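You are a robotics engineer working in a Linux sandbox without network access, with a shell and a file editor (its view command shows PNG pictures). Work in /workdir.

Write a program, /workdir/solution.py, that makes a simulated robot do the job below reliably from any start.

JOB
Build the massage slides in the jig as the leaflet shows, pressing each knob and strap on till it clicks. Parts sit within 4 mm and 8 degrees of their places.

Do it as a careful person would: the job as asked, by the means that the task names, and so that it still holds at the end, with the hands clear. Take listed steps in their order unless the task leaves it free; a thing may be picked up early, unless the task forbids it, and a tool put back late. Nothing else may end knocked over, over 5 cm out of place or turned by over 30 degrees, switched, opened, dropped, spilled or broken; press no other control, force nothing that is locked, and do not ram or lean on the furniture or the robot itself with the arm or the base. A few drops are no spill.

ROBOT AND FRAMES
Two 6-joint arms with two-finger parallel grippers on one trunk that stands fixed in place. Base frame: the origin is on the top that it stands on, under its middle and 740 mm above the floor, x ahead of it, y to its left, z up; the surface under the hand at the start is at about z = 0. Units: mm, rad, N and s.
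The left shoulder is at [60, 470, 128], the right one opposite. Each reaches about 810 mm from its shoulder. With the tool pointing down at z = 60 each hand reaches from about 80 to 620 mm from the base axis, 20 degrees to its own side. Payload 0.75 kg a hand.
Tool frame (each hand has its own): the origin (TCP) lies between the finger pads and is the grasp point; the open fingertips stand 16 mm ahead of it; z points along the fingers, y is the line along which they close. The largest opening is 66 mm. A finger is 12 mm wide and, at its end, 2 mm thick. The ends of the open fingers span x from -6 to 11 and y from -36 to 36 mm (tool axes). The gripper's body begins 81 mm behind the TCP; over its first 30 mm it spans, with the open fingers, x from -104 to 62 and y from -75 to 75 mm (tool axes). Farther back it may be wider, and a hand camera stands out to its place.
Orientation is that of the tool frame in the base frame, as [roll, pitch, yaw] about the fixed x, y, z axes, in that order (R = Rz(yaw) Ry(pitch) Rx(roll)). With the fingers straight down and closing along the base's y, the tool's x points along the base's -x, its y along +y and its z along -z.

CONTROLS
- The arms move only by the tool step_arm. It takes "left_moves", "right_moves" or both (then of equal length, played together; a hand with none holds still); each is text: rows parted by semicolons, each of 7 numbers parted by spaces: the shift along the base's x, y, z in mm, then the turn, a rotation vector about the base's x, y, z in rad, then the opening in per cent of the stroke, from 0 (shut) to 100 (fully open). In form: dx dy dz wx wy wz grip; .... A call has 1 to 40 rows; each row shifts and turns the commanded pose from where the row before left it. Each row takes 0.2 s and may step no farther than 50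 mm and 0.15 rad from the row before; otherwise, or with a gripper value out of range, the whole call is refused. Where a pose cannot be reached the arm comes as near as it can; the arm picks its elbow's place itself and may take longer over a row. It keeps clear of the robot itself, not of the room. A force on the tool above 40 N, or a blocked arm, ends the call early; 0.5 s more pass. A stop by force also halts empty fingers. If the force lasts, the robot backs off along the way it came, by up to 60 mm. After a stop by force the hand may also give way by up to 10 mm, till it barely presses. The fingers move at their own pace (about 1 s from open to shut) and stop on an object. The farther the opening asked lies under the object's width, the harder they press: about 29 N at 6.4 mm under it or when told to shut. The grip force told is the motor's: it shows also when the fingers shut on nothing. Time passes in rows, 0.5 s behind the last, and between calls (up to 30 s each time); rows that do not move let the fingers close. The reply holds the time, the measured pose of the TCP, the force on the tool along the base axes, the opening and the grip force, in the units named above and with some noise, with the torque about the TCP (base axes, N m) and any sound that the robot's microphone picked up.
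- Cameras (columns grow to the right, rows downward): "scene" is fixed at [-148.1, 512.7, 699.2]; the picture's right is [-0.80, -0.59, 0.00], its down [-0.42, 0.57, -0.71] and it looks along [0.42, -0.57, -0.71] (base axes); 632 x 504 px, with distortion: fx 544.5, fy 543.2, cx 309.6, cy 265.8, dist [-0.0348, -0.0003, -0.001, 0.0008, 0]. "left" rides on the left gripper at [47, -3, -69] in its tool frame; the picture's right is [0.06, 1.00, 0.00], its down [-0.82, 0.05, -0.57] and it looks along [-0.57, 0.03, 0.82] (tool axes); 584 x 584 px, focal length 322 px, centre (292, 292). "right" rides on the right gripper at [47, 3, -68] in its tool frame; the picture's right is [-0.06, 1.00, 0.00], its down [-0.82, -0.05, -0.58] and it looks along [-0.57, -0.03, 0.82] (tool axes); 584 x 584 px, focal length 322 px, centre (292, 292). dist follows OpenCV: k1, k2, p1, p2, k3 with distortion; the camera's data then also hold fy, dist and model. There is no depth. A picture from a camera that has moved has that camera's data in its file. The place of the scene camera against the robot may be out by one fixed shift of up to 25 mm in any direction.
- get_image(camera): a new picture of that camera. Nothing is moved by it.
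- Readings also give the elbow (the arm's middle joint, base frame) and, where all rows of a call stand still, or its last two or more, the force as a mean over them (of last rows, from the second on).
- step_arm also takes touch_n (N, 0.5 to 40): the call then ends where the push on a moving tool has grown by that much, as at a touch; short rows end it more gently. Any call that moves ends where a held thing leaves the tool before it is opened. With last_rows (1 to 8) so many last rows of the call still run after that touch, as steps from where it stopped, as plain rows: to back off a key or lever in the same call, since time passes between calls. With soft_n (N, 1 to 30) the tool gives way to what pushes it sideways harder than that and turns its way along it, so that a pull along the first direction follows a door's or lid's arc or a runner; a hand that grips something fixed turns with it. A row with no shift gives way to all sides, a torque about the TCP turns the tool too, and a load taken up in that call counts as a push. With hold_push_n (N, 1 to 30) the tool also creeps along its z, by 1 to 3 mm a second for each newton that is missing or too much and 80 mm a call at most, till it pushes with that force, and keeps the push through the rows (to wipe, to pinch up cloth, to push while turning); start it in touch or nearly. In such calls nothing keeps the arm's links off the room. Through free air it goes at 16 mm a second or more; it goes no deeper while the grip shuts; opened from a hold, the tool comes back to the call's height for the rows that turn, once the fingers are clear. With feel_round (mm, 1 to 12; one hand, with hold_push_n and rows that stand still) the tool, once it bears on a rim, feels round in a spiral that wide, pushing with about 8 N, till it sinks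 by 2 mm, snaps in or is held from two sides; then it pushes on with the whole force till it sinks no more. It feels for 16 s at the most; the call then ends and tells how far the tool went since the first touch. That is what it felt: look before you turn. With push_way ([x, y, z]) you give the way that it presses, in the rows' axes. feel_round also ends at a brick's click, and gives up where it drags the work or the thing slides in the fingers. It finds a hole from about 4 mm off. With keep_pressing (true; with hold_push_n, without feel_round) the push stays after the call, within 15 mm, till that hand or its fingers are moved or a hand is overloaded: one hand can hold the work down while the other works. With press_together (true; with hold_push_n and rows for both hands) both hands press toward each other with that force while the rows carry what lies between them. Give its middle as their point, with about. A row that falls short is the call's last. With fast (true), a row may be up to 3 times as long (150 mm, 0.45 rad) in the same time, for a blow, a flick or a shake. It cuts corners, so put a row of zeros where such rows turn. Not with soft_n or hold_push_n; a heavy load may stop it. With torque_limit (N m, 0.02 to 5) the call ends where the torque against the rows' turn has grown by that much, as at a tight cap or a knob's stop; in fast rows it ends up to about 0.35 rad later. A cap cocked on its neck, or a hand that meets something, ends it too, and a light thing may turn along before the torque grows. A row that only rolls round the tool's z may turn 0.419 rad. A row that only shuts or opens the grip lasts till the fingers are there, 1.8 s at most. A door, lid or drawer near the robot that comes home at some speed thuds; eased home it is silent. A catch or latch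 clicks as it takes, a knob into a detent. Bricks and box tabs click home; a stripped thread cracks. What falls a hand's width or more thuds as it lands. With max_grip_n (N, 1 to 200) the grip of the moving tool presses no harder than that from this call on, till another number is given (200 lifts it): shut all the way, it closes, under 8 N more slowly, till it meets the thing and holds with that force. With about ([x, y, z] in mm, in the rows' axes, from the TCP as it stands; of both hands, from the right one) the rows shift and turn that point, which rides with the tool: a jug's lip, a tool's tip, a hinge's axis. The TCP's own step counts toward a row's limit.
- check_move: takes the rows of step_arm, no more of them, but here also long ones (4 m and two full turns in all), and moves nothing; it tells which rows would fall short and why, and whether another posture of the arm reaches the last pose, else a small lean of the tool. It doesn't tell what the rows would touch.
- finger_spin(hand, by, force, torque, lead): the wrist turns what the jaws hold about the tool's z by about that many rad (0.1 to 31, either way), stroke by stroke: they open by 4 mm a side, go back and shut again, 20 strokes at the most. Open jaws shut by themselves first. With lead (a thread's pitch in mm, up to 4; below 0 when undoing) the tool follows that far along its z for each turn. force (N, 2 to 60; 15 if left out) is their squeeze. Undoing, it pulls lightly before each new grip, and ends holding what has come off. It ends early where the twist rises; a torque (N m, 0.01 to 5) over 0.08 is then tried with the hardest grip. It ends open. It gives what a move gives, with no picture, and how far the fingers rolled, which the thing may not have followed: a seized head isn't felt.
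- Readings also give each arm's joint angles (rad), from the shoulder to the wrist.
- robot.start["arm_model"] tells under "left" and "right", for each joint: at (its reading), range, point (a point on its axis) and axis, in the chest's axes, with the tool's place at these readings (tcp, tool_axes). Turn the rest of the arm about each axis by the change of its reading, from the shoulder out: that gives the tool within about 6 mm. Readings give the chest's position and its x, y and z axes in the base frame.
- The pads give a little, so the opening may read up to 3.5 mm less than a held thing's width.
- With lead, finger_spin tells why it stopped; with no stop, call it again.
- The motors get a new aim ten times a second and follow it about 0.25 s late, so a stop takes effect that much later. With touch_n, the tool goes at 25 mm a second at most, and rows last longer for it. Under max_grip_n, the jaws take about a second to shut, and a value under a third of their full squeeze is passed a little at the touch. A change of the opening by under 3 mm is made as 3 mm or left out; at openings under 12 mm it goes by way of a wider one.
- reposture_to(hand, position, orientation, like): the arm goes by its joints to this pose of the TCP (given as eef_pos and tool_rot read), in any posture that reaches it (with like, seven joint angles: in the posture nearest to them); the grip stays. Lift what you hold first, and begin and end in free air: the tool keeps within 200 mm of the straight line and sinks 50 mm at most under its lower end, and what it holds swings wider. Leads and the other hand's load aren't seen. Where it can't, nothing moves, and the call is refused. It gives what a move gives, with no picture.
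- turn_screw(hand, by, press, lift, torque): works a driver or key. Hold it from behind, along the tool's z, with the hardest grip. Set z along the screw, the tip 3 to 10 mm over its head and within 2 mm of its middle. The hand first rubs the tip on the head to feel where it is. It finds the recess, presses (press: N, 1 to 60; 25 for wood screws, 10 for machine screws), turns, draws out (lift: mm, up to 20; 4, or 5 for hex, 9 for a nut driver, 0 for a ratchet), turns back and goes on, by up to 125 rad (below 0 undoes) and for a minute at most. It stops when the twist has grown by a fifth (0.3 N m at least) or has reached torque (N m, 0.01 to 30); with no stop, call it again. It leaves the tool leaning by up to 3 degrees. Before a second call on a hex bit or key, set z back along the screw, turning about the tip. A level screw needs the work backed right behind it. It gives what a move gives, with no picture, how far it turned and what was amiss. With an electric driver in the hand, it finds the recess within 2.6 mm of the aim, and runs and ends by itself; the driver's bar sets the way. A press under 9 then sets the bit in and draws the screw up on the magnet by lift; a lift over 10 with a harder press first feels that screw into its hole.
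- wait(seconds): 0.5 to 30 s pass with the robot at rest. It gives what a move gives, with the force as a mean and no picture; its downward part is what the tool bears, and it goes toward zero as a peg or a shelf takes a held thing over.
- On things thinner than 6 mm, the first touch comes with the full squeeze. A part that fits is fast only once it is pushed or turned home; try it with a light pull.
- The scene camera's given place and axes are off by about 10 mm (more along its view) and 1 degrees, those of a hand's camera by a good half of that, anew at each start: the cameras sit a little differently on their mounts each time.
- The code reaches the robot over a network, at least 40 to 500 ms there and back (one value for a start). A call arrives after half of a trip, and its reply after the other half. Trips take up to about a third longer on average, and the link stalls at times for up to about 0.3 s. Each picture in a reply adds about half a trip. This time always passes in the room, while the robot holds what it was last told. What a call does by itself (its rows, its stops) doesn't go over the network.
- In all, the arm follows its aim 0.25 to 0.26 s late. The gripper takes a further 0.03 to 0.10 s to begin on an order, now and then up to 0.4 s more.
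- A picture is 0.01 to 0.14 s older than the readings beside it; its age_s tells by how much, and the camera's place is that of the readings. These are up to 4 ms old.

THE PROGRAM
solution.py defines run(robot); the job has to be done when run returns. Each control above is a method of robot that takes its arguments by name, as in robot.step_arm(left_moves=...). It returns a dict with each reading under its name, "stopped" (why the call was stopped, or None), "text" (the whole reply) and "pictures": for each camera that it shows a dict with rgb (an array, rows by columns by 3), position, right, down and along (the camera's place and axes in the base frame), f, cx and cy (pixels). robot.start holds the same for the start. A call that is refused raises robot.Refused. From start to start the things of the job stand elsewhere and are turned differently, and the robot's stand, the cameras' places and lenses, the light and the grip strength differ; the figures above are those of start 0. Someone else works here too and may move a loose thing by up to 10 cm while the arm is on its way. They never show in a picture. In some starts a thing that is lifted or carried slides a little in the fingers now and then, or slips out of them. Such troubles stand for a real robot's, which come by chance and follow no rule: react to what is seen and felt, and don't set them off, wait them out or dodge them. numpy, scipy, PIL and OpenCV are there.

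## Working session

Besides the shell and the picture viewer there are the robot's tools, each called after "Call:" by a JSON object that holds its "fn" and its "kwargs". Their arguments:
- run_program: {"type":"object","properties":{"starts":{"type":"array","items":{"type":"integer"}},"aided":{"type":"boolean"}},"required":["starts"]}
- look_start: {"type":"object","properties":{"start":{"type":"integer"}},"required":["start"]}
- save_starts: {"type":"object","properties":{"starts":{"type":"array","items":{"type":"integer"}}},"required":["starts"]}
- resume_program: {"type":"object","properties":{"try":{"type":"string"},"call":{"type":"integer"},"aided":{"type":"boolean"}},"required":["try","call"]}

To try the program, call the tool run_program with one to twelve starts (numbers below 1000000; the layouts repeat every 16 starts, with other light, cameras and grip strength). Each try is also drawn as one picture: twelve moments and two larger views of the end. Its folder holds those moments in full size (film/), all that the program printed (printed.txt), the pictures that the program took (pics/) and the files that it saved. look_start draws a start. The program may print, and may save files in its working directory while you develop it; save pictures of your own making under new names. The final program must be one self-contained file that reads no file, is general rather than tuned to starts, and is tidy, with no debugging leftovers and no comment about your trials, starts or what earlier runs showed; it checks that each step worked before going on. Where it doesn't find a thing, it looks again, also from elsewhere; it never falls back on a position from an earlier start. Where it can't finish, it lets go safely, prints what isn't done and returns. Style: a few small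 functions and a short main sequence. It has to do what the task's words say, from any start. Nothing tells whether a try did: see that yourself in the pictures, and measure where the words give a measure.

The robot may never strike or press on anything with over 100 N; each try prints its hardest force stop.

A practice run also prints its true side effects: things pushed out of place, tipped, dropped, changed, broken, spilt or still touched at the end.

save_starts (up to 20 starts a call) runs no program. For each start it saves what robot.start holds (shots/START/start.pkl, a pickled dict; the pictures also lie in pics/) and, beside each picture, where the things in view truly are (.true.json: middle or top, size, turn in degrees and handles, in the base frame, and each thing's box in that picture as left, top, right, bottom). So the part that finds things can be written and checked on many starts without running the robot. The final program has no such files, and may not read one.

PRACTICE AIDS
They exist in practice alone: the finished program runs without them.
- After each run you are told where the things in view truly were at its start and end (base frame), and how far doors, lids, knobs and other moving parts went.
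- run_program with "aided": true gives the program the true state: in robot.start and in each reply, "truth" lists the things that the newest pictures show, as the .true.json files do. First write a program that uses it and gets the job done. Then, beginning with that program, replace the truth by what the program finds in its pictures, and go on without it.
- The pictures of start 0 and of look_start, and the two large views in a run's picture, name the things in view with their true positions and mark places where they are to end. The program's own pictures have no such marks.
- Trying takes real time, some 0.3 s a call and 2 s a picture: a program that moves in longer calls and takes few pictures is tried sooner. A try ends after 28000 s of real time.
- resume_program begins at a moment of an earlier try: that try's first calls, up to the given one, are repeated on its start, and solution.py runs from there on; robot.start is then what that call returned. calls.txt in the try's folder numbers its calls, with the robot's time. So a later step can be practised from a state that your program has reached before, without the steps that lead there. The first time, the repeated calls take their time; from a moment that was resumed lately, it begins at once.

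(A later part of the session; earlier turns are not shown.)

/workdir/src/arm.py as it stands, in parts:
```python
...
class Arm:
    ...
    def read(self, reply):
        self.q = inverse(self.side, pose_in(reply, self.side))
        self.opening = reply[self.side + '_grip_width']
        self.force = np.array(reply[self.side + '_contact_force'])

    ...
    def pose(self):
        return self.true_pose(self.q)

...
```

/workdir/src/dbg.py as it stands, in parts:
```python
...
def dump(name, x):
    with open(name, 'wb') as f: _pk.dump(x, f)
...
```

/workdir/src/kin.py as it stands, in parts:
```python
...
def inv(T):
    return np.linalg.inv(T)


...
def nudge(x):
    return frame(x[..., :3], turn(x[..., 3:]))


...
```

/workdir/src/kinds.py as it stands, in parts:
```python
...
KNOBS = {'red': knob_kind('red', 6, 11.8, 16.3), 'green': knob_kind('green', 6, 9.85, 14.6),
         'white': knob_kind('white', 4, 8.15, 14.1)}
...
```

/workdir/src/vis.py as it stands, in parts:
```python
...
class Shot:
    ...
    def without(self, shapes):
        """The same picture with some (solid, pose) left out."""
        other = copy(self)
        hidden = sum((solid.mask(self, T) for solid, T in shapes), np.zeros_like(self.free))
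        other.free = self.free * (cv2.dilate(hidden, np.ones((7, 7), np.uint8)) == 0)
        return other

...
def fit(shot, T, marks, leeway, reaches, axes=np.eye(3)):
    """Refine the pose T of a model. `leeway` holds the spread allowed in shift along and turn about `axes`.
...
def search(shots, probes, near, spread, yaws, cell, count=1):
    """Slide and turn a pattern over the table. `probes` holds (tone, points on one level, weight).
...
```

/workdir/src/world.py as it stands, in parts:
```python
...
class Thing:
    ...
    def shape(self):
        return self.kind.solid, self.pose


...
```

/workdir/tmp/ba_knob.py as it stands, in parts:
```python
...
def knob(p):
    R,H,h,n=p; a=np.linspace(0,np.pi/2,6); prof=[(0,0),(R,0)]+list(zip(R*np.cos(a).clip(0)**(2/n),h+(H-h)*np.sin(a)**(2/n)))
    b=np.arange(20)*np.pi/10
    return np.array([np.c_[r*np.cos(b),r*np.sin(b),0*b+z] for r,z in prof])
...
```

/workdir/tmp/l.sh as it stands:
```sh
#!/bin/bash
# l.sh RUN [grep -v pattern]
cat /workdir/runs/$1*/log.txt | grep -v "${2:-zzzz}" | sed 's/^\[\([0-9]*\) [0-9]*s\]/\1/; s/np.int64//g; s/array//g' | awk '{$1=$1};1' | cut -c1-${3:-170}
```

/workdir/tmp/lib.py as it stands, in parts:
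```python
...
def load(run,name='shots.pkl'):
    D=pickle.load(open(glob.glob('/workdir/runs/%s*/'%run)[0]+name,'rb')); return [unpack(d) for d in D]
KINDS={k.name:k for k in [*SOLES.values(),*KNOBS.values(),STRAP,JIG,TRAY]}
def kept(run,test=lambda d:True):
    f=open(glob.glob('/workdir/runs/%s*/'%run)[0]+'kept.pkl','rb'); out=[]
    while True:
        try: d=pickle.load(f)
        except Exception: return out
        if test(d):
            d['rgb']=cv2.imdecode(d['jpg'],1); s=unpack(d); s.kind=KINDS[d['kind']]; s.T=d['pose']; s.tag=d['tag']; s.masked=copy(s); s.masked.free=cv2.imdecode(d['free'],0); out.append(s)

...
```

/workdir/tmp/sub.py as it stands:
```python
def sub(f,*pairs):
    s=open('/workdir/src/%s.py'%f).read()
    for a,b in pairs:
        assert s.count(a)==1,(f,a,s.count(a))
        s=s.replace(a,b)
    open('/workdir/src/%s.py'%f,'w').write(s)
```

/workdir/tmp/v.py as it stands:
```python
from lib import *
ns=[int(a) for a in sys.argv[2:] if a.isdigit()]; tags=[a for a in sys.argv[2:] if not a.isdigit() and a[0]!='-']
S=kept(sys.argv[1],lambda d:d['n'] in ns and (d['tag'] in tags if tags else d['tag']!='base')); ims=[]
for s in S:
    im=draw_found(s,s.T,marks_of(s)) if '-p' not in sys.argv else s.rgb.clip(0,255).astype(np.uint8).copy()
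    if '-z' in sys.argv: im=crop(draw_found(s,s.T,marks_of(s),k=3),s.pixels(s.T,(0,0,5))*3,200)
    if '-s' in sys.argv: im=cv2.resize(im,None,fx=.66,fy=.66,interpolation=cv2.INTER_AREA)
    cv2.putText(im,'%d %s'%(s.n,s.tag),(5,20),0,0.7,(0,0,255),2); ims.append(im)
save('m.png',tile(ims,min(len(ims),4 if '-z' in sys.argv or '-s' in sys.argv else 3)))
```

```bash
cd /workdir
for r in 018_start0 018_start5 018_start13; do echo == $r; tmp/l.sh $r | grep "TROUBLE\|felt\|slid\|seated\|stopped" | grep -v "went since" | cut -c1-130; tail -1 runs/$r/log.txt | cut -c1-60; done
```

```text
== 018_start0
107 seated 0.84 82 [-0.85 -0. -1.32 -0. -0. 0. ]
135 seated 0.97 119 [ 1.22 0.05 -1.04 0. 0. 0. ]
150 slid? 0.84 38 0.93 42
184 felt [ 2.18 1.74 -5.42] [2.5 1.9 3.8]
273 felt [ 2.3 -2.73 -2.81] [-2.2 3.7 0.2]
432 felt [ 1.28 -1.98 -1.19] [-0.5 1.2 -1.3]
524 TROUBLE the fingers shut beside the white knob
719 TROUBLE the strap is not where it was
839 felt [0.99 1.12 0.56] [0.4 0.6 7.6]
[865 857s] ALL DONE
== 018_start5
107 seated 0.92 87 [-0.8 1.91 1.45 0.02 0. -0. ]
119 slid? 0.85 388 0.85 388
122 slid? 0.85 388 0.85 389
125 slid? 0.84 385 0.84 386
134 seated 0.99 119 [ 0.59 1.52 -0.78 -0. 0. 0. ]
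182 felt [-0.38 0.33 -6.98] [-1.8 -1.3 6.5]
263 felt [-3.04 0.47 -1.38] [-2.1 -1.9 4. ]
334 slid? 0.81 25 0.84 26
336 slid? 0.77 24 0.85 39
341 felt [ 3.63 1.92 -3.65] [-3.8 -1.3 12. ]
346 slid? 0.19 9 0.87 27
366 felt [ 1.9 2.89 -1.38] [0.2 0.4 8.7]
389 felt [ 3.47 1.46 -1.05] [-0.6 1.2 9.5]
391 TROUBLE the green knob did not click
470 slid? 0.84 27 0.91 40
476 felt [ 4.61 5.68 -3.22] [-3.5 -3.5 10. ]
480 slid? 0.46 19 0.91 29
500 felt [-0.59 2.17 -0.46] [ 0.3 -1.2 10.3]
521 felt [1.66 0.89 0.74] [-0.6 -0.2 10.4]
523 TROUBLE the green knob did not click
550 slid? 0.79 27 0.88 38
554 felt [ 5.42 3.45 -1.81] [-0.7 -0.5 6.4]
558 slid? 0.33 13 0.9 28
579 felt [ 2.46 0.15 -1.59] [-1.1 -0.4 9.5]
601 felt [-0.82 0.77 0.32] [-1.2 -1.1 10.7]
603 TROUBLE the green knob did not click
631 slid? 0.82 28 0.91 43
646 felt [ 6.97 -7.94 -0.91] [-0.2 -0.6 9.8]
650 slid? 0.22 11 0.97 31
653 slid? 0.82 27 0.93 39
665 felt [ 3.47 0.74 -2.31] [-3.6 -3. 11. ]
669 slid? 0.23 9 1.0 31
699 slid? 0.75 24 0.87 39
703 felt [ 2.69 2.31 -0.71] [-2.5 -0.7 9.7]
707 slid? 0.26 10 0.9 27
718 felt [ 3.04 1.96 -1.61] [-1.3 -1.6 9.5]
742 felt [ 5.14 0.66 -2.28] [ 0.3 -0.7 10.3]
744 TROUBLE the green knob did not click
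777 felt [-0.32 1.37 -1.18] [-0.4 -0.2 -0.9]
795 slid? 0.84 26 0.84 26
797 slid? 0.77 24 0.85 35
802 felt [ 3.89 0.83 -2.53] [-1.5 -2.2 7.1]
806 slid? 0.38 15 0.9 26
816 felt [7.66 0.12 1.8 ] [1.4 1.5 7.3]
840 felt [ 6.64 3.67 -2.07] [-0.6 -0.4 9.4]
842 TROUBLE the green knob did not click
873 slid? 0.75 24 0.95 41
877 felt [ 4.23 2.26 -2.9 ] [-0.4 -1.7 8.1]
881 slid? 0.31 13 0.93 27
900 felt [ 1.94 1.83 -2.16] [-0.1 -0.9 10.1]
923 felt [ 3.57 1.63 -1.36] [-0.6 -0.3 9.6]
925 TROUBLE the green knob did not click
951 slid? 0.85 28 0.91 30
1034 felt [-1.13 2.8 -3.95] [-1.2 -0.2 4.1]
1077 slid? 0.68 34 0.77 34
1082 slid? 0.59 20 0.71 25
1090 TROUBLE the strap is not where it was
1101 slid? 0.72 38 0.72 47
1105 slid? 0.55 17 0.65 17
1105 TROUBLE the strap does not sit well in the fingers
1134 slid? 0.63 12 0.58 19
1225 slid? 0.76 19 0.88 23
[1266 1569s] ALL DONE
== 018_start13
90 TROUBLE the right sole is not where it was
116 seated 0.82 145 [-0.42 0.08 -0.98 0. -0. 0. ]
171 seated 1.0 94 [ 0.52 -0.69 -1.35 -0.01 0. -0. ]
296 slid? 0.85 39 1.0 45
352 slid? 0.82 27 0.82 28
355 slid? 0.84 27 0.93 42
360 felt [ 4.16 7.47 -6.43] [-3. -2.8 12. ]
366 slid? 0.4 19 1.0 32
384 felt [-0.05 3.03 -0.04] [ 0.1 -0.1 9. ]
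408 felt [ 3.42 3.62 -4.09] [ 0. 0.2 11.3]
410 TROUBLE the green knob did not click
435 TROUBLE the right sole is not seen under the green knob
460 TROUBLE the right sole is not seen under the green knob
485 TROUBLE the right sole is not seen under the green knob
509 TROUBLE the right sole is not seen under the green knob
538 TROUBLE the right sole is not seen under the green knob
566 TROUBLE the right sole is not seen under the green knob
589 TROUBLE the right sole is not seen under the green knob
614 TROUBLE the right sole is not seen under the green knob
639 TROUBLE the right sole is not seen under the green knob
663 TROUBLE the right sole is not seen under the green knob
686 TROUBLE the right sole is not seen under the green knob
710 TROUBLE the right sole is not seen under the green knob
738 TROUBLE the right sole is not seen under the green knob
```

```bash
cd /workdir/tmp; ./l.sh 018_start5 | awk '$1>=318 && $1<=392' | cut -c1-140; ./l.sh 018_start13 | awk '$1>=404 && $1<=436' | cut -c1-140; python3 v.py 018_start5 332 334 336 342 346 349 367 390 -z held stuck
```

```text
322 DONE 8 green knob
322 plan green knob 0 cost 0.75 0.03 grip ((1), (0)) to 1 [ 334.67 -353.68 30.35] -89.6
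324 lying green knob 0.92 68 [ 0.15 -0.49 -1.56 0. -0. 0. ] truth (([-7.56, -5.87, 2.53]), 0)
328 gripped 18.6 [ 0.5 -0.4 9.4] [ 0.01 -0.33 0.63 0. -0. 0.01]
330 held 0.91 29 [ 0.06 -0.32 1.61 0. -0. -0. ] [ 2.86 0.16 17.06] open 18.6
334 slid? 0.81 25 0.84 26
334 held 0.81 25 [-0.04 -0.07 0.38 0. -0. 0. ] [ 2.9 0.09 16.68] open 18.1
334 base 1.0 159 [ 0.21 -0.05 0.29 0. -0. 0. ]
336 slid? 0.77 24 0.85 39
336 held 0.85 39 [-7.73 -0.26 0.74 0. 0. 0. ] [10.63 -0.2 15.92] open 18.1
336 base 0.97 119 [ 0.13 0.19 -0.15 -0. -0. 0. ]
337 down 9.5 [-1.66 -0.67 8.78] [-4.6 -2.3 0.1]
338 down 7.5 [1.45 0.48 7.88] [1.1 1. 2.6]
339 down 5.0 [0.93 0.77 7.09] [ 0.7 -0.7 7.9]
340 down 2.5 [1.33 1.2 6.18] [1.9 0.9 9.8]
341 said: ['the right tool went since the first touch: [1.8, 0.6, -8.9]', 'stopped in row 5 (right hand): it sank and bears again, or is hel
341 felt [ 3.63 1.92 -3.65] [-3.8 -1.3 12. ]
346 slid? 0.19 9 0.87 27
346 held 0.87 27 [ 7.05 0.48 0.71 -0. 0. -0. ] [ 3.58 0.3 15.22] open 17.4
346 base 0.99 178 [ 0.15 -0.61 -0.14 0. 0. 0. ]
349 held 0.87 27 [ 0.13 -0.09 -0.07 0. 0. -0. ] [ 3.46 0.21 15.29] open 17.4
349 base 1.0 125 [ 0.21 0.12 0.2 -0. 0. -0. ]
350 down 9.5 [-1.21 -0.67 8.64] [1.2 1.2 3.1]
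351 down 7.5 [-0.89 0.05 7.35] [-1.4 0.2 2.2]
352 down 5.0 [0.59 0.49 6.15] [1.1 0.4 4.3]
353 down 2.5 [1.78 1.02 4.66] [1.4 0.4 4.4]
354 down 0.0 [2.04 1.44 3.37] [2.3 1.7 5.5]
355 push [1.3 1.09 0.85] [2.3 1.6 7.7]
356 push [0.8 1.1 0.15] [2.9 2.5 9.7]
357 push [ 0.58 1.21 -0.54] [ 3.7 3.4 11.9]
358 push [ 0.45 1.1 -1.15] [ 1.7 2.3 15.8]
359 push [ 0.25 1.18 -1.96] [ 3.8 3. 16.9]
360 push [ 0.15 1.17 -2.16] [ 6.8 4.1 21.4]
361 push [ 0.06 0.97 -2.36] [ 7.2 6.2 22.5]
362 push [ 0.09 0.98 -2.66] [ 9.7 4.9 23.8]
363 push [-0.01 0.98 -2.76] [ 8.7 4.4 24.4]
364 push [ 0.19 1.18 -2.96] [10.6 5.5 28.1]
365 said: ['the right tool went since the first touch: [3.3, 2.4, 1.6]']
366 felt [ 1.9 2.89 -1.38] [0.2 0.4 8.7]
370 held 0.9 28 [-0.54 0.05 1.02 0. 0. -0. ] [ 3.99 0.25 14.27] open 17.4
370 base 0.99 157 [ 0.32 -2.37 -0.33 0. -0. 0. ]
373 held 0.9 27 [-0. 0.19 -0.14 -0. 0. -0. ] [ 3.99 0.44 14.41] open 17.4
373 base 1.0 117 [ 0.15 0.14 0.2 -0. 0. 0. ]
374 down 9.5 [-1.01 0.12 8.16] [-1. 0.3 2.2]
375 down 7.5 [0.38 0.07 7.86] [1.9 0.4 3.7]
376 down 5.0 [1.22 0.68 5.67] [1.2 1.2 4. ]
377 down 2.5 [1.51 1.21 4.08] [1.6 1.9 4.5]
378 down 0.0 [1.28 1.4 1.27] [2.4 2.5 2.7]
379 push [1.12 1.58 0.36] [2.9 3. 7.1]
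380 push [ 1.13 1.59 -0.03] [4.9 3. 9.2]
381 push [ 0.9 1.48 -0.44] [7.5 4.8 9.8]
382 push [ 0.91 1.45 -1.45] [ 8.2 5.3 15.6]
383 push [ 0.91 1.47 -1.84] [10.2 5.5 16.9]
384 push [ 0.94 1.37 -1.94] [ 9.9 6.2 20.5]
385 push [ 0.95 1.35 -2.24] [11.2 6.1 20.7]
386 push [ 0.95 1.37 -2.44] [10.8 7. 23.7]
387 push [ 0.74 1.55 -2.65] [13.1 6.4 27.3]
388 said: ['the right tool went since the first touch: [3.4, 0.5, 1.4]']
389 felt [ 3.47 1.46 -1.05] [-0.6 1.2 9.5]
391 TROUBLE the green knob did not click
404 push [ 0.81 1.48 -1.58] [ 1.4 3. 20.5]
405 push [ 0.81 1.48 -1.98] [ 5.9 6. 26.1]
406 push [ 0.95 1.49 -2.39] [ 5.7 6.6 31.8]
407 said: ['the right tool went since the first touch: [3.2, 2.9, -1.8]']
408 felt [ 3.42 3.62 -4.09] [ 0. 0.2 11.3]
410 TROUBLE the green knob did not click
416 down 20 [ 0.07 1.23 20.55] [1.3 0.9 3.6]
417 down 15 [ 0.11 0.85 15.84] [0.4 1. 3.9]
418 down 10 [ 0.74 -1.2 10.66] [1.7 0.6 3.9]
419 down 6 [-0.21 -0.62 5.79] [-0.4 1.1 4. ]
420 down 3 [-0.36 -0.37 2.98] [ 0. -0.4 3.5]
421 down 0 [ 0.52 -0.01 0.68] [ 0.2 -0.4 16. ]
425 plan green knob 0 cost 0.03 0.02 grip ((1), (0)) to 1 [ 263.46 -256.85 34.97] -89.51
427 lying green knob 0.86 62 [-0.44 -7.16 -2.32 0. -0. -0. ] truth (([-5.49, -2.32, 1.24]), 0)
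431 gripped 17.8 [ 2.3 -0.2 8.2] [ 0.74 0.23 0.79 0. -0. 0. ]
433 held 0.97 31 [ 0.59 0.48 0.95 -0. 0. -0. ] [ 1.7 -0.16 17.96] open 17.8
435 held 0.91 29 [ 0.23 -0.01 -0.2 0. -0. -0. ] [ 1.48 -0.23 18.16] open 17.8
435 base 0.43 51 [-1.36 1.22 3.66 -0. 0. 0.02]
435 TROUBLE the right sole is not seen under the green knob
```

View /workdir/tmp/m.png

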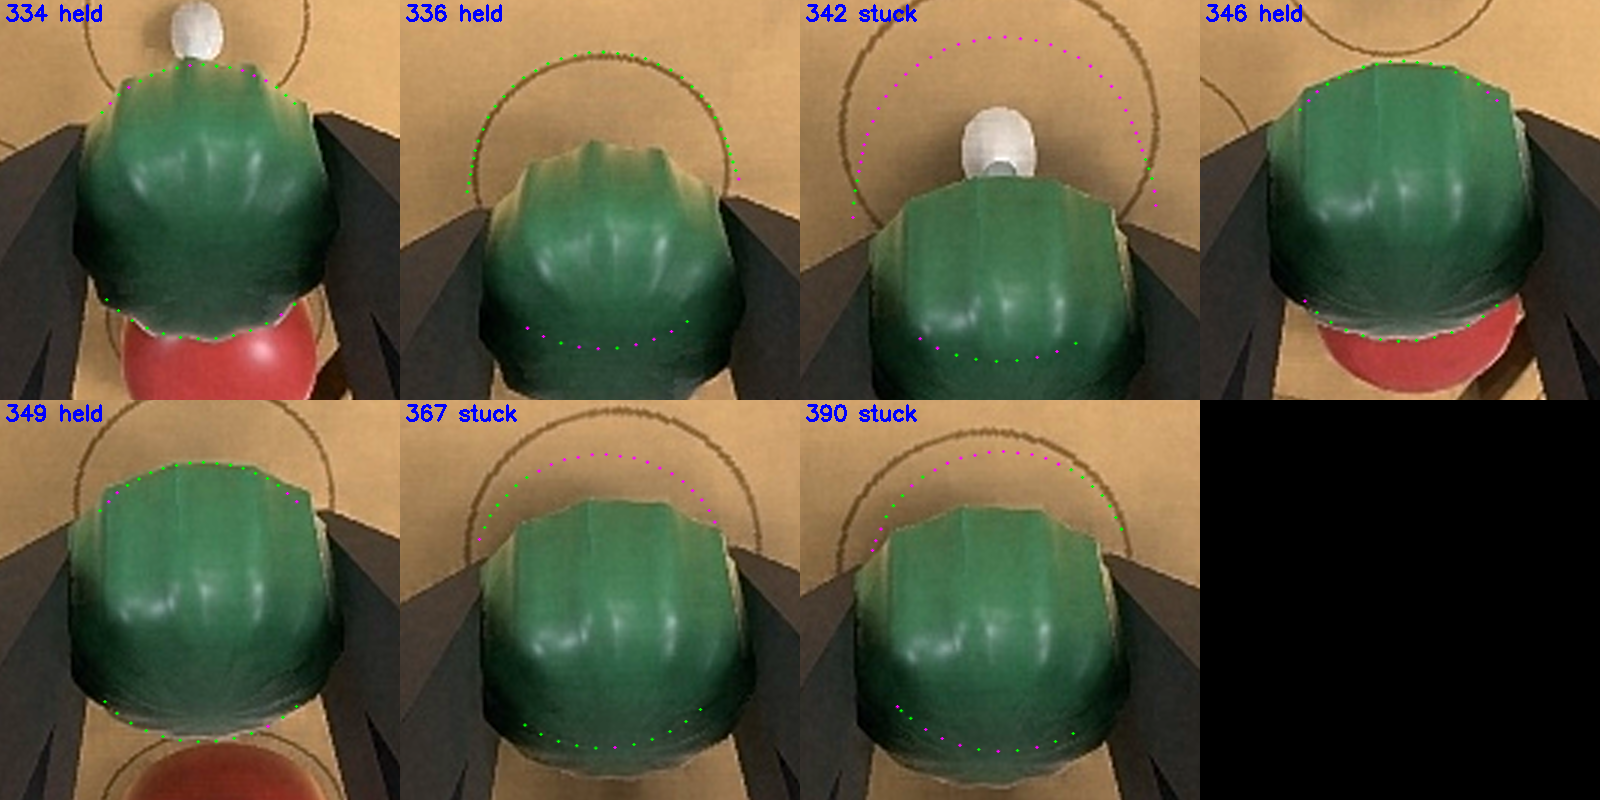

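```bash
cd /workdir/tmp; ./l.sh 018_start13 | grep "base" | cut -c1-100 | head -24; python3 v.py 018_start13 355 366 369 388 391 435 460 485 base -s
```

```text
104 base 0.6 28 [-1.5 0.82 0.22 0. -0. -0. ]
107 base 0.85 28 [-1.48 0.23 -0.27 -0. 0. -0. ]
159 base 1.0 11 [ 0.57 0.41 0.14 0. -0. 0. ]
162 base 1.0 24 [ 0.58 0.32 -0.31 -0. -0. -0. ]
183 base 1.0 73 [ 0.17 -0.39 -0.06 -0. -0. 0. ]
186 base 1.0 78 [-0.11 0.11 -0.07 -0. 0. 0. ]
209 base 1.0 220 [ 0.74 0.21 -0.18 0.01 0. -0. ]
212 base 1.0 202 [-0.12 0.09 -0.12 0. -0. 0. ]
239 base 0.99 174 [ 1.41 -1. 0.06 0. -0. -0.01]
242 base 1.0 168 [-0.12 0.12 -0.23 0. 0. -0. ]
271 base 0.99 91 [-0.65 -1.51 -0.02 0. -0. 0. ]
273 base 1.0 73 [-0.19 -0. 0.09 -0. 0. 0. ]
296 base 1.0 220 [ 0.98 0.78 0.19 0.01 0. -0. ]
299 base 1.0 215 [-0.12 -0.06 -0.14 0. 0. -0. ]
323 base 1.0 194 [ 0.64 0.11 -0.05 0. -0. -0. ]
328 base 1.0 163 [-0.31 0.06 -0.15 0. 0. 0. ]
352 base 0.98 124 [-0.42 -0.27 0.7 -0.01 -0. -0. ]
355 base 0.99 106 [ 0.1 -0.12 -0.56 -0. 0. -0. ]
366 base 0.99 118 [ 0.45 0.42 -0.16 -0. 0. 0. ]
369 base 1.0 115 [-0.2 0.11 0.4 0. 0. 0. ]
389 base 0.95 112 [ 1.93 -2.06 2.54 -0.02 -0.01 0.01]
392 base 0.97 112 [-0.24 -0.14 -0.19 -0.01 -0.01 -0. ]
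435 base 0.43 51 [-1.36 1.22 3.66 -0. 0. 0.02]
460 base 0.44 59 [-1.26 1.11 3.56 -0. 0. 0.01]
```

View /workdir/tmp/m.png

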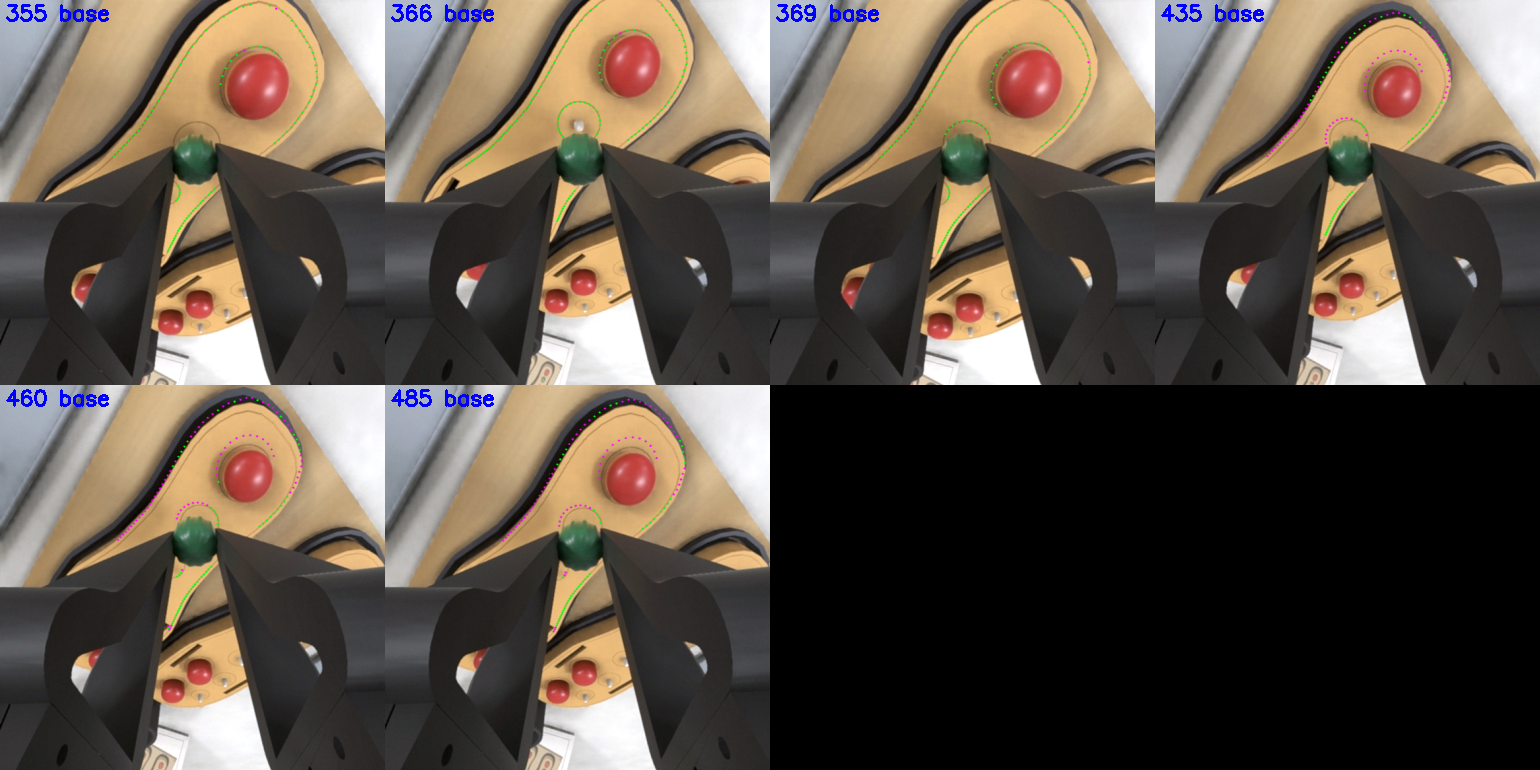

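```bash
cd /workdir/tmp; cat > ev1.py <<'E'
from lib import *
import re
rows=[]
for run in ('015_start9','018_start0','018_start5','018_start13'):
    log=open('/workdir/runs/%s/log.txt'%run).read()
    S=kept(run,lambda d:'knob' in d['kind'] and d['tag'] in('lying','held','seated','stuck'))
    seq=[]
    for s in S:
        if s.tag=='lying': seq=[]
        elif s.tag=='held': seq.append(s)
        elif s.tag=='seated' and len(seq)==3:
            bk=KINDS[s.d['basekind']]; v=s.without([(s.kind.solid,s.T)])
            f=fit(v,s.d['base'],bk.marks,[3]*3+[.015]*3,(8,5,3,2))
            true=(inv(s.tool)@f.pose@s.d['seat'])[:3,3]
            g=np.array(re.search(r'\[%d \d+s\]   held \S+ \S+ \[(.*?)\]'%seq[0].n,log).group(1).split(),float)
            H=[inv(h.tool)@h.T for h in seq]; pre=H[0]@inv(nudge(np.r_[g[:3],0,0,0]))
            rows.append(dict(run=run,kind=s.kind.name,true=true,pre=pre,H=H,n=[h.n for h in seq],share=f.share,R=s.tool[:3,:3]))
pickle.dump(rows,open('ev1.pkl','wb'))
for k in KNOBS.values():
    R=[r for r in rows if r['kind']==k.name]; print(k.name,len(R))
    for nm,get in (('pre',lambda r:r['pre']),('tray',lambda r:r['H'][0]),('hi',lambda r:r['H'][1]),('lo',lambda r:r['H'][2])):
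        E=np.array([get(r)[:3,3]-r['true'] for r in R]); print('  ',nm,E.mean(0),E.std(0),abs(E-E.mean(0)).max(0))
E
python3 ev1.py
```

```text
red knob 24
   pre [-0.73  0.11  1.72] [1.08 0.42 2.22] [2.13 1.19 7.64]
   tray [-0.27 -0.01  1.11] [0.78 0.17 1.66] [2.92 0.59 6.41]
   hi [-0.59 -0.05  1.4 ] [0.97 0.24 1.74] [3.11 0.61 5.52]
   lo [-0.26 -0.04  1.07] [0.98 0.2  1.88] [2.3  0.56 5.96]
green knob 17
   pre [-0.58  0.16  0.76] [0.46 0.41 1.09] [1.19 0.79 1.79]
   tray [-0.37  0.07  0.47] [0.32 0.17 0.57] [0.55 0.35 1.05]
   hi [-0.27  0.06  0.11] [0.44 0.16 0.7 ] [0.94 0.27 1.61]
   lo [-0.43  0.08  0.28] [0.44 0.2  0.79] [1.08 0.52 1.85]
white knob 12
   pre [-0.21  0.06  0.61] [0.66 0.4  1.46] [1.43 0.84 2.72]
   tray [-0.13  0.    0.21] [0.58 0.07 1.13] [1.5  0.12 2.51]
   hi [-0.06 -0.01  0.04] [0.55 0.09 1.03] [1.48 0.18 2.48]
   lo [-0.   -0.02 -0.05] [0.53 0.08 0.97] [1.51 0.21 2.53]
```

```bash
cd /workdir/tmp; cat > ev2.py <<'E'
from lib import *
rows=pickle.load(open('ev1.pkl','rb'))
np.set_printoptions(precision=1)
for r in rows:
    if 'green' not in r['kind']: print(r['run'][-3:],r['n'][0],r['kind'][0],round(r['share'],2),'lean %.2f'%np.arccos(-r['R'][2,2]),r['true'][::2],*[(h[:3,3]-r['true'])[::2] for h in [r['pre']]+r['H']])
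E
python3 ev2.py
```

```text
rt9 169 r 0.97 lean 0.01 [ 2.4 18.4] [-0.4 -0.5] [-0.1  0.6] [-1.5  2.5] [ 0.4 -0.1]
rt9 198 r 1.0 lean 0.00 [ 1.6 19.8] [-0.2 -0.9] [0.1 0.4] [-0.9  1. ] [ 0.6 -0.3]
rt9 223 r 0.93 lean 0.01 [ 2.8 18.7] [-0.   0.6] [-0.1  1.7] [-1.1  3.2] [-1.6  3.8]
rt9 256 r 1.0 lean 0.02 [ 2.3 16.8] [-0.7  2.2] [-0.2  0.9] [-0.2  1.1] [0.2 0.4]
rt9 284 r 1.0 lean 0.01 [ 3.8 16.3] [-1.2  2.1] [0.  0.4] [-0.4  0.4] [ 0.5 -0.2]
rt9 313 r 0.95 lean 0.01 [ 4.7 15.8] [-2.3  3.4] [-0.2  0.5] [0.2 0. ] [ 0.4 -0.1]
rt9 532 w 0.91 lean 0.00 [ 2.3 19.5] [-0.1 -1.5] [ 0. -0.] [ 0.  -0.1] [ 0.1 -0.2]
rt9 562 w 0.85 lean 0.01 [ 2.1 21.1] [-0.1 -1.2] [0.  0.3] [-0.   0.2] [0.1 0. ]
rt9 595 w 0.93 lean 0.01 [ 4.4 19.1] [-0.9  0.3] [ 0.3 -0.8] [ 0.2 -0.7] [ 0.3 -0.8]
rt9 629 w 0.82 lean 0.01 [ 4.  16.4] [-0.6  2.5] [-0.7  1.3] [-0.5  0.7] [-0.3  0.4]
rt0 148 r 1.0 lean 0.02 [ 2.2 20.4] [-0.7 -1.7] [-0.2  0.6] [-0.1  0.5] [ 0.4 -0.2]
rt0 174 r 1.0 lean 0.02 [ 3.9 16. ] [-2.5  3. ] [-3.2  4.6] [-3.7  4.6] [-2.6  3.8]
rt0 199 r 0.94 lean 0.01 [ 2.7 18.6] [-0.1 -0.2] [-0.   0.9] [-1.   2.1] [-0.9  2.2]
rt0 230 r 1.0 lean 0.01 [ 4.3 17.6] [-0.9  1.9] [-0.1  0.7] [-1.4  2.4] [-1.8  2.8]
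rt0 262 r 0.99 lean 0.43 [ 7.1 16.4] [-2.9  4. ] [-2.3  2.8] [-1.7  1.6] [-2.   2.1]
rt0 290 r 0.89 lean 0.40 [ 3.3 18.6] [0.5 1.4] [0.2 0.1] [ 0.4 -0.3] [0.2 0. ]
rt0 538 w 0.86 lean 0.01 [ 1.3 19. ] [1.2 0.2] [-0.1  0.3] [-0.   0.1] [ 0. -0.]
rt0 568 w 0.83 lean 0.00 [ 3.5 19.5] [ 0.  -0.6] [-0.1  0.6] [-0.1  0.4] [0.  0.2]
rt0 601 w 0.91 lean 0.21 [ 3.  19.4] [0.4 0.3] [ 0.7 -1.7] [ 0.7 -1.7] [ 0.6 -1.5]
rt0 638 w 0.85 lean 0.20 [ 2.9 19.9] [-0.4 -0.6] [ 0.6 -1.4] [ 0.7 -1.4] [ 0.7 -1.4]
rt5 145 r 0.98 lean 0.02 [ 3.7 16.7] [-0.8  2.4] [-0.   0.5] [ 0.3 -0.1] [ 0.3 -0.2]
rt5 171 r 0.21 lean 0.05 [3.7 9.8] [-0.5  9.4] [-0.3  7.5] [-0.   6.9] [-0.  7.]
rt5 197 r 0.92 lean 0.01 [ 2.1 18. ] [0.3 0.5] [ 0.4 -0. ] [ 0.6 -0.2] [ 0.6 -0.1]
rt5 223 r 0.99 lean 0.00 [ 3.4 16. ] [-1.7  3.8] [-0.1  0.5] [0.2 0.1] [ 0.3 -0.1]
rt5 252 r 0.99 lean 0.04 [ 6.2 15.7] [-2.5  3.2] [-0.2  0.1] [-0.2 -0.3] [-0.2 -0.3]
rt5 278 r 0.87 lean 0.01 [ 4.  15.7] [-2.2  2.7] [0.3 0. ] [ 0.4 -0.1] [ 0.5 -0.1]
rt5 973 w 0.87 lean 0.01 [ 2.5 18.9] [0.1 0.7] [-0.2  0.3] [-0.  -0.1] [-0.  -0.2]
rt5 998 w 0.84 lean 0.01 [ 2.3 16.1] [-0.1  2.1] [-0.   0.1] [0. 0.] [0. 0.]
rt5 1024 w 0.94 lean 0.04 [ 4.6 15.8] [-1.6  3.3] [-1.6  2.7] [-1.5  2.5] [-1.5  2.5]
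rt5 1048 w 0.88 lean 0.01 [ 2.4 17.4] [-0.3  1.8] [-0.3  0.9] [-0.2  0.6] [-0.   0.3]
t13 181 r 1.0 lean 0.01 [ 2.7 19.1] [ 0.3 -0.1] [-0.2  0.8] [0.2 0.1] [ 0.4 -0.3]
t13 207 r 0.99 lean 0.00 [ 2.  18.5] [0.6 0.3] [0.  0.5] [-1.5  2.5] [-1.7  3. ]
t13 235 r 0.95 lean 0.00 [ 1.9 19.3] [ 1.1 -0.4] [0.1 0.6] [-1.4  2.8] [-1.5  2.8]
t13 267 r 1.0 lean 0.02 [ 3.2 15.5] [-0.6  2.5] [-0.4  1.2] [-0.1  0.7] [0.3 0.1]
t13 294 r 0.99 lean 0.01 [ 3.3 18.2] [-0.5  1. ] [0.1 0.2] [-1.2  2. ] [ 0.4 -0.3]
t13 321 r 0.91 lean 0.00 [ 1.7 17.6] [0.4 0.8] [-0.   0.5] [0.2 0.3] [ 0.5 -0.1]
```

```bash
cd /workdir/tmp; ./l.sh 018_start0 | awk '($1>=516 && $1<=536) || ($1>=700 && $1<=725)' | cut -c1-150; echo; ./l.sh 018_start5 | grep -i "force\|above" | cut -c1-250;  ./l.sh 018_start5 | awk '($1>=1062 && $1<=1145)' | cut -c1-150; echo; ./l.sh 018_start13 | awk '($1>=84 && $1<=96)' | cut -c1-150; python3 v.py 018_start5 1077 1082 1090 1101 1105 1134 -s; cp m.png m1.png;  python3 v.py 018_start0 520 719 -s; python3 -c "
import cv2,numpy as np
a=cv2.imread('m1.png'); b=cv2.imread('m.png'); h=b.shape[0]; a[h:2*h,-b.shape[1]:]=b; cv2.imwrite('m.png',a)"
```

```text
524 gripped 0.0 [-2.3 -2.8 -0.9] [-0.18 0.09 -0.11 0. 0.01 -0. ]
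524 TROUBLE the fingers shut beside the white knob
528 hunt ['white knob'] [ 210.78 -323.18 0. ]
530 found white knob [ 285.99 -299.14 12.03] 1.0 56 truth (([ 7.01, 4.14, -1.03]), 0)
530 plan white knob 0 cost 0.03 0.1 grip ((1), (0)) to 1 [ 293.14 -153.76 29.43] -91.62
532 lying white knob 0.98 55 [ 0.79 0.76 -1.14 0. -0. 0. ] truth (([6.22, 3.38, 0.12]), 0)
536 gripped 15.0 [-1.3 -0.9 1.6] [ 1.33 0.27 1.21 0. 0.01 -0. ]
700 gripped 4.2 [ 1.4 -1.7 5.1] [ 1.03 0.6 0.65 -0.01 0. -0. ]
702 held 1.0 76 [ 0.82 0.93 2.39 -0.01 -0.04 0.03] [-5.15 37.47 23.37] open 4.2
708 held 1.0 71 [-0.06 -0.28 -0.06 0. 0. -0. ] [-5.3 37.42 23.62] open 4.2
709 down 15 [ 0.8 0.71 15.08] [ 1.8 -2.9 1.6]
710 down 8 [0.78 0.38 8. ] [ 1.9 -1.4 2. ]
711 down 3 [-0.35 1.32 3.86] [ 2.1 -2. 2. ]
712 down 0 [-0.8 1.03 0.69] [-6.6 6.8 1.5]
713 down -3 [-0.5 0.8 0.41] [-4.7 5. 4. ]
717 lying strap 1.0 161 [ 0.24 0.3 0.96 -0. 0. -0. ] truth None
717 plan strap 0 cost 0.02 0.16 grip ((1), (0)) to 1 [ 357.77 -159.84 29.62] -91.64
719 lying strap 0.84 133 [-0.7 0.45 -0.96 0. 0.02 -0. ] truth None
719 TROUBLE the strap is not where it was
719 hunt ['strap'] [ 429.1 -705.33 0. ]
721 found strap [ 429.35 -705.68 35.15] 0.88 152 truth None
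721 plan strap 0 cost 0.02 0.16 grip ((1), (0)) to 1 [ 357.77 -159.84 29.62] -91.64
723 lying strap 0.88 142 [ 0.06 0.35 -0.48 0. 0. -0. ] truth None

665 said: ['the right tool went since the first touch: [0.1, 0.5, -0.6]', 'stopped in row 5 (right hand): the force on the tool passed its limit at 43 N (the readings are
1062 said: ['heard: snap']
1062 push [-0.38 -0.35 -0.16] [ 3.2 3. 22.7]
1067 DONE 17 white knob
1067 plan strap 0 cost inf inf grip ((0), (0)) to 1 [ 364.49 -350.43 30.74] -89.26
1067 plan strap 700 cost 1.82 6.69 grip ((1), (29)) to 632 [ 70. -654.92 13. ] 90.0
1069 lying strap 1.0 163 [-0.17 0.82 -0.13 -0. 0. -0. ] truth None
1075 gripped 6.2 [-5.1 3.9 2. ] [-1.66 -0.14 0.22 -0. -0. -0. ]
1077 slid? 0.68 34 0.77 34
1077 held 0.68 34 [-0.32 2.81 1.11 0.1 -0. 0. ] [ -0.73 -50.94 28.9 ] open 6.2
1082 slid? 0.59 20 0.71 25
1082 held 0.71 25 [-0.51 -5.71 -0.92 -0.07 0.06 0.06] [ 1.84 -51.75 34.04] open 6.2
1083 down 15 [ 0.62 1.67 16.09] [ 1.1 -1.3 3.3]
1084 down 8 [-0.46 0.53 8.65] [ 0.5 -2.5 3.9]
1085 down 3 [-0.65 -0.15 4.44] [ 2.9 -1.4 6.9]
1086 down 0 [-1.37 0.17 4.09] [ 2.8 -0.2 15.2]
1090 lying strap 0.2 25 [ 2.25 3.76 2.3 -0. -0. 0.03] truth None
1090 TROUBLE the strap is not where it was
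1090 hunt ['strap'] [ 68.79 -654.65 0. ]
1092 found strap [ 60.68 -665.23 25.19] 0.93 213 truth None
1092 plan strap 0 cost inf inf grip ((0), (0)) to 1 [ 364.49 -350.43 30.74] -89.26
1092 plan strap 700 cost 1.76 6.57 grip ((1), (35)) to 301 [ 150. -614.92 13. ] -120.0
1094 lying strap 1.0 167 [ 0.05 1.87 -1.18 0. 0. -0. ] truth None
1099 gripped 5.1 [ 1.3 2. 10.1] [-0.55 -1.9 0.96 0.01 -0. -0.01]
1101 slid? 0.72 38 0.72 47
1101 held 0.72 38 [ 0.04 1.08 3.84 0.06 -0.02 0. ] [ -3.22 -40.88 33.01] open 5.1
1105 slid? 0.55 17 0.65 17
1105 held 0.55 17 [ 0.19 -1.51 0.93 -0.02 -0.05 -0.05] [ -1.55 -40.8 33.65] open 5.0
1105 TROUBLE the strap does not sit well in the fingers
1110 down 20 [-1.55 -0.79 20.58] [-0.9 -0.8 3.5]
1111 down 15 [ 0.34 0.41 15.69] [ 0.8 -0.5 2.7]
1112 down 10 [0.59 0.62 9.25] [-0.2 -0.2 3.7]
1113 down 6 [0.09 0.39 5.42] [-0.4 -0.1 3.3]
1114 down 3 [-0.44 -0.29 2.25] [-0.7 0.5 2.9]
1115 down 0 [-0.31 0.11 0.78] [-2.6 0.6 14.2]
1119 plan strap 0 cost inf inf grip ((0), (0)) to 1 [ 364.49 -350.43 30.74] -89.26
1119 plan strap 700 cost 1.76 6.57 grip ((1), (35)) to 135 [ 150. -614.92 13. ] -120.0
1121 lying strap 0.98 168 [ 5.63 0.85 3.1 0. -0.16 -0. ] truth None
1127 gripped 5.0 [1.7 1.3 6.1] [-0.19 -2.05 -0.34 0. -0. -0. ]
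1129 held 0.93 39 [0.23 1.84 5.81 0. 0.05 0.04] [ -2.28 -39.87 31.89] open 5.0
1134 slid? 0.63 12 0.58 19
1134 held 0.58 19 [ 0.72 -2.18 3.49 0.02 -0.02 -0.1 ] [ 1.83 -39.77 31.22] open 4.8
1135 down 15 [ 0.86 -0.2 15.5 ] [ 1.7 -1.8 2.5]
1136 down 8 [ 0.1 -0.06 10.86] [ 2.7 -2.3 10.1]
1137 down 3 [-0.49 0.47 10.54] [ 4.8 -3.9 24.5]
1141 lying strap 0.97 117 [ 5.81 4.43 -9.59 -0.01 0.01 -2.71] truth None
1141 plan strap 0 cost 0.14 0.24 grip ((1), (0)) to 1 [ 364.49 -350.43 30.74] -89.26
1143 lying strap 1.0 154 [-0.26 -0.29 -1.41 0. 0.02 0. ] truth None

84 hunt ['white knob'] [237.93 16.38 2.49]
87 found white knob [158.09 20.97 10.79] 0.88 49 truth (([-3.09, -1.97, 0.21]), 0)
87 plan right sole 0 cost 0.28 0.16 grip ((1), (0)) to 1 [ 324.14 -254.81 32. ] -90.06
90 lying right sole 0.06 28 [ 5.45 4.1 1.93 0.01 0.01 -0.02] truth None
90 TROUBLE the right sole is not where it was
90 hunt ['right sole'] [ 376.1 -614.85 0. ]
92 found right sole [ 294.21 -668.19 11.78] 1.0 439 truth (([-5.21, -1.81, 3.22]), 0)
92 plan right sole 0 cost 0.33 0.16 grip ((1), (0)) to 1 [ 324.14 -254.81 32. ] -90.06
96 lying right sole 0.94 452 [-0.08 -1.04 -0.42 0. -0. -0. ] truth (([-4.38, -1.21, 3.64]), 0)
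```

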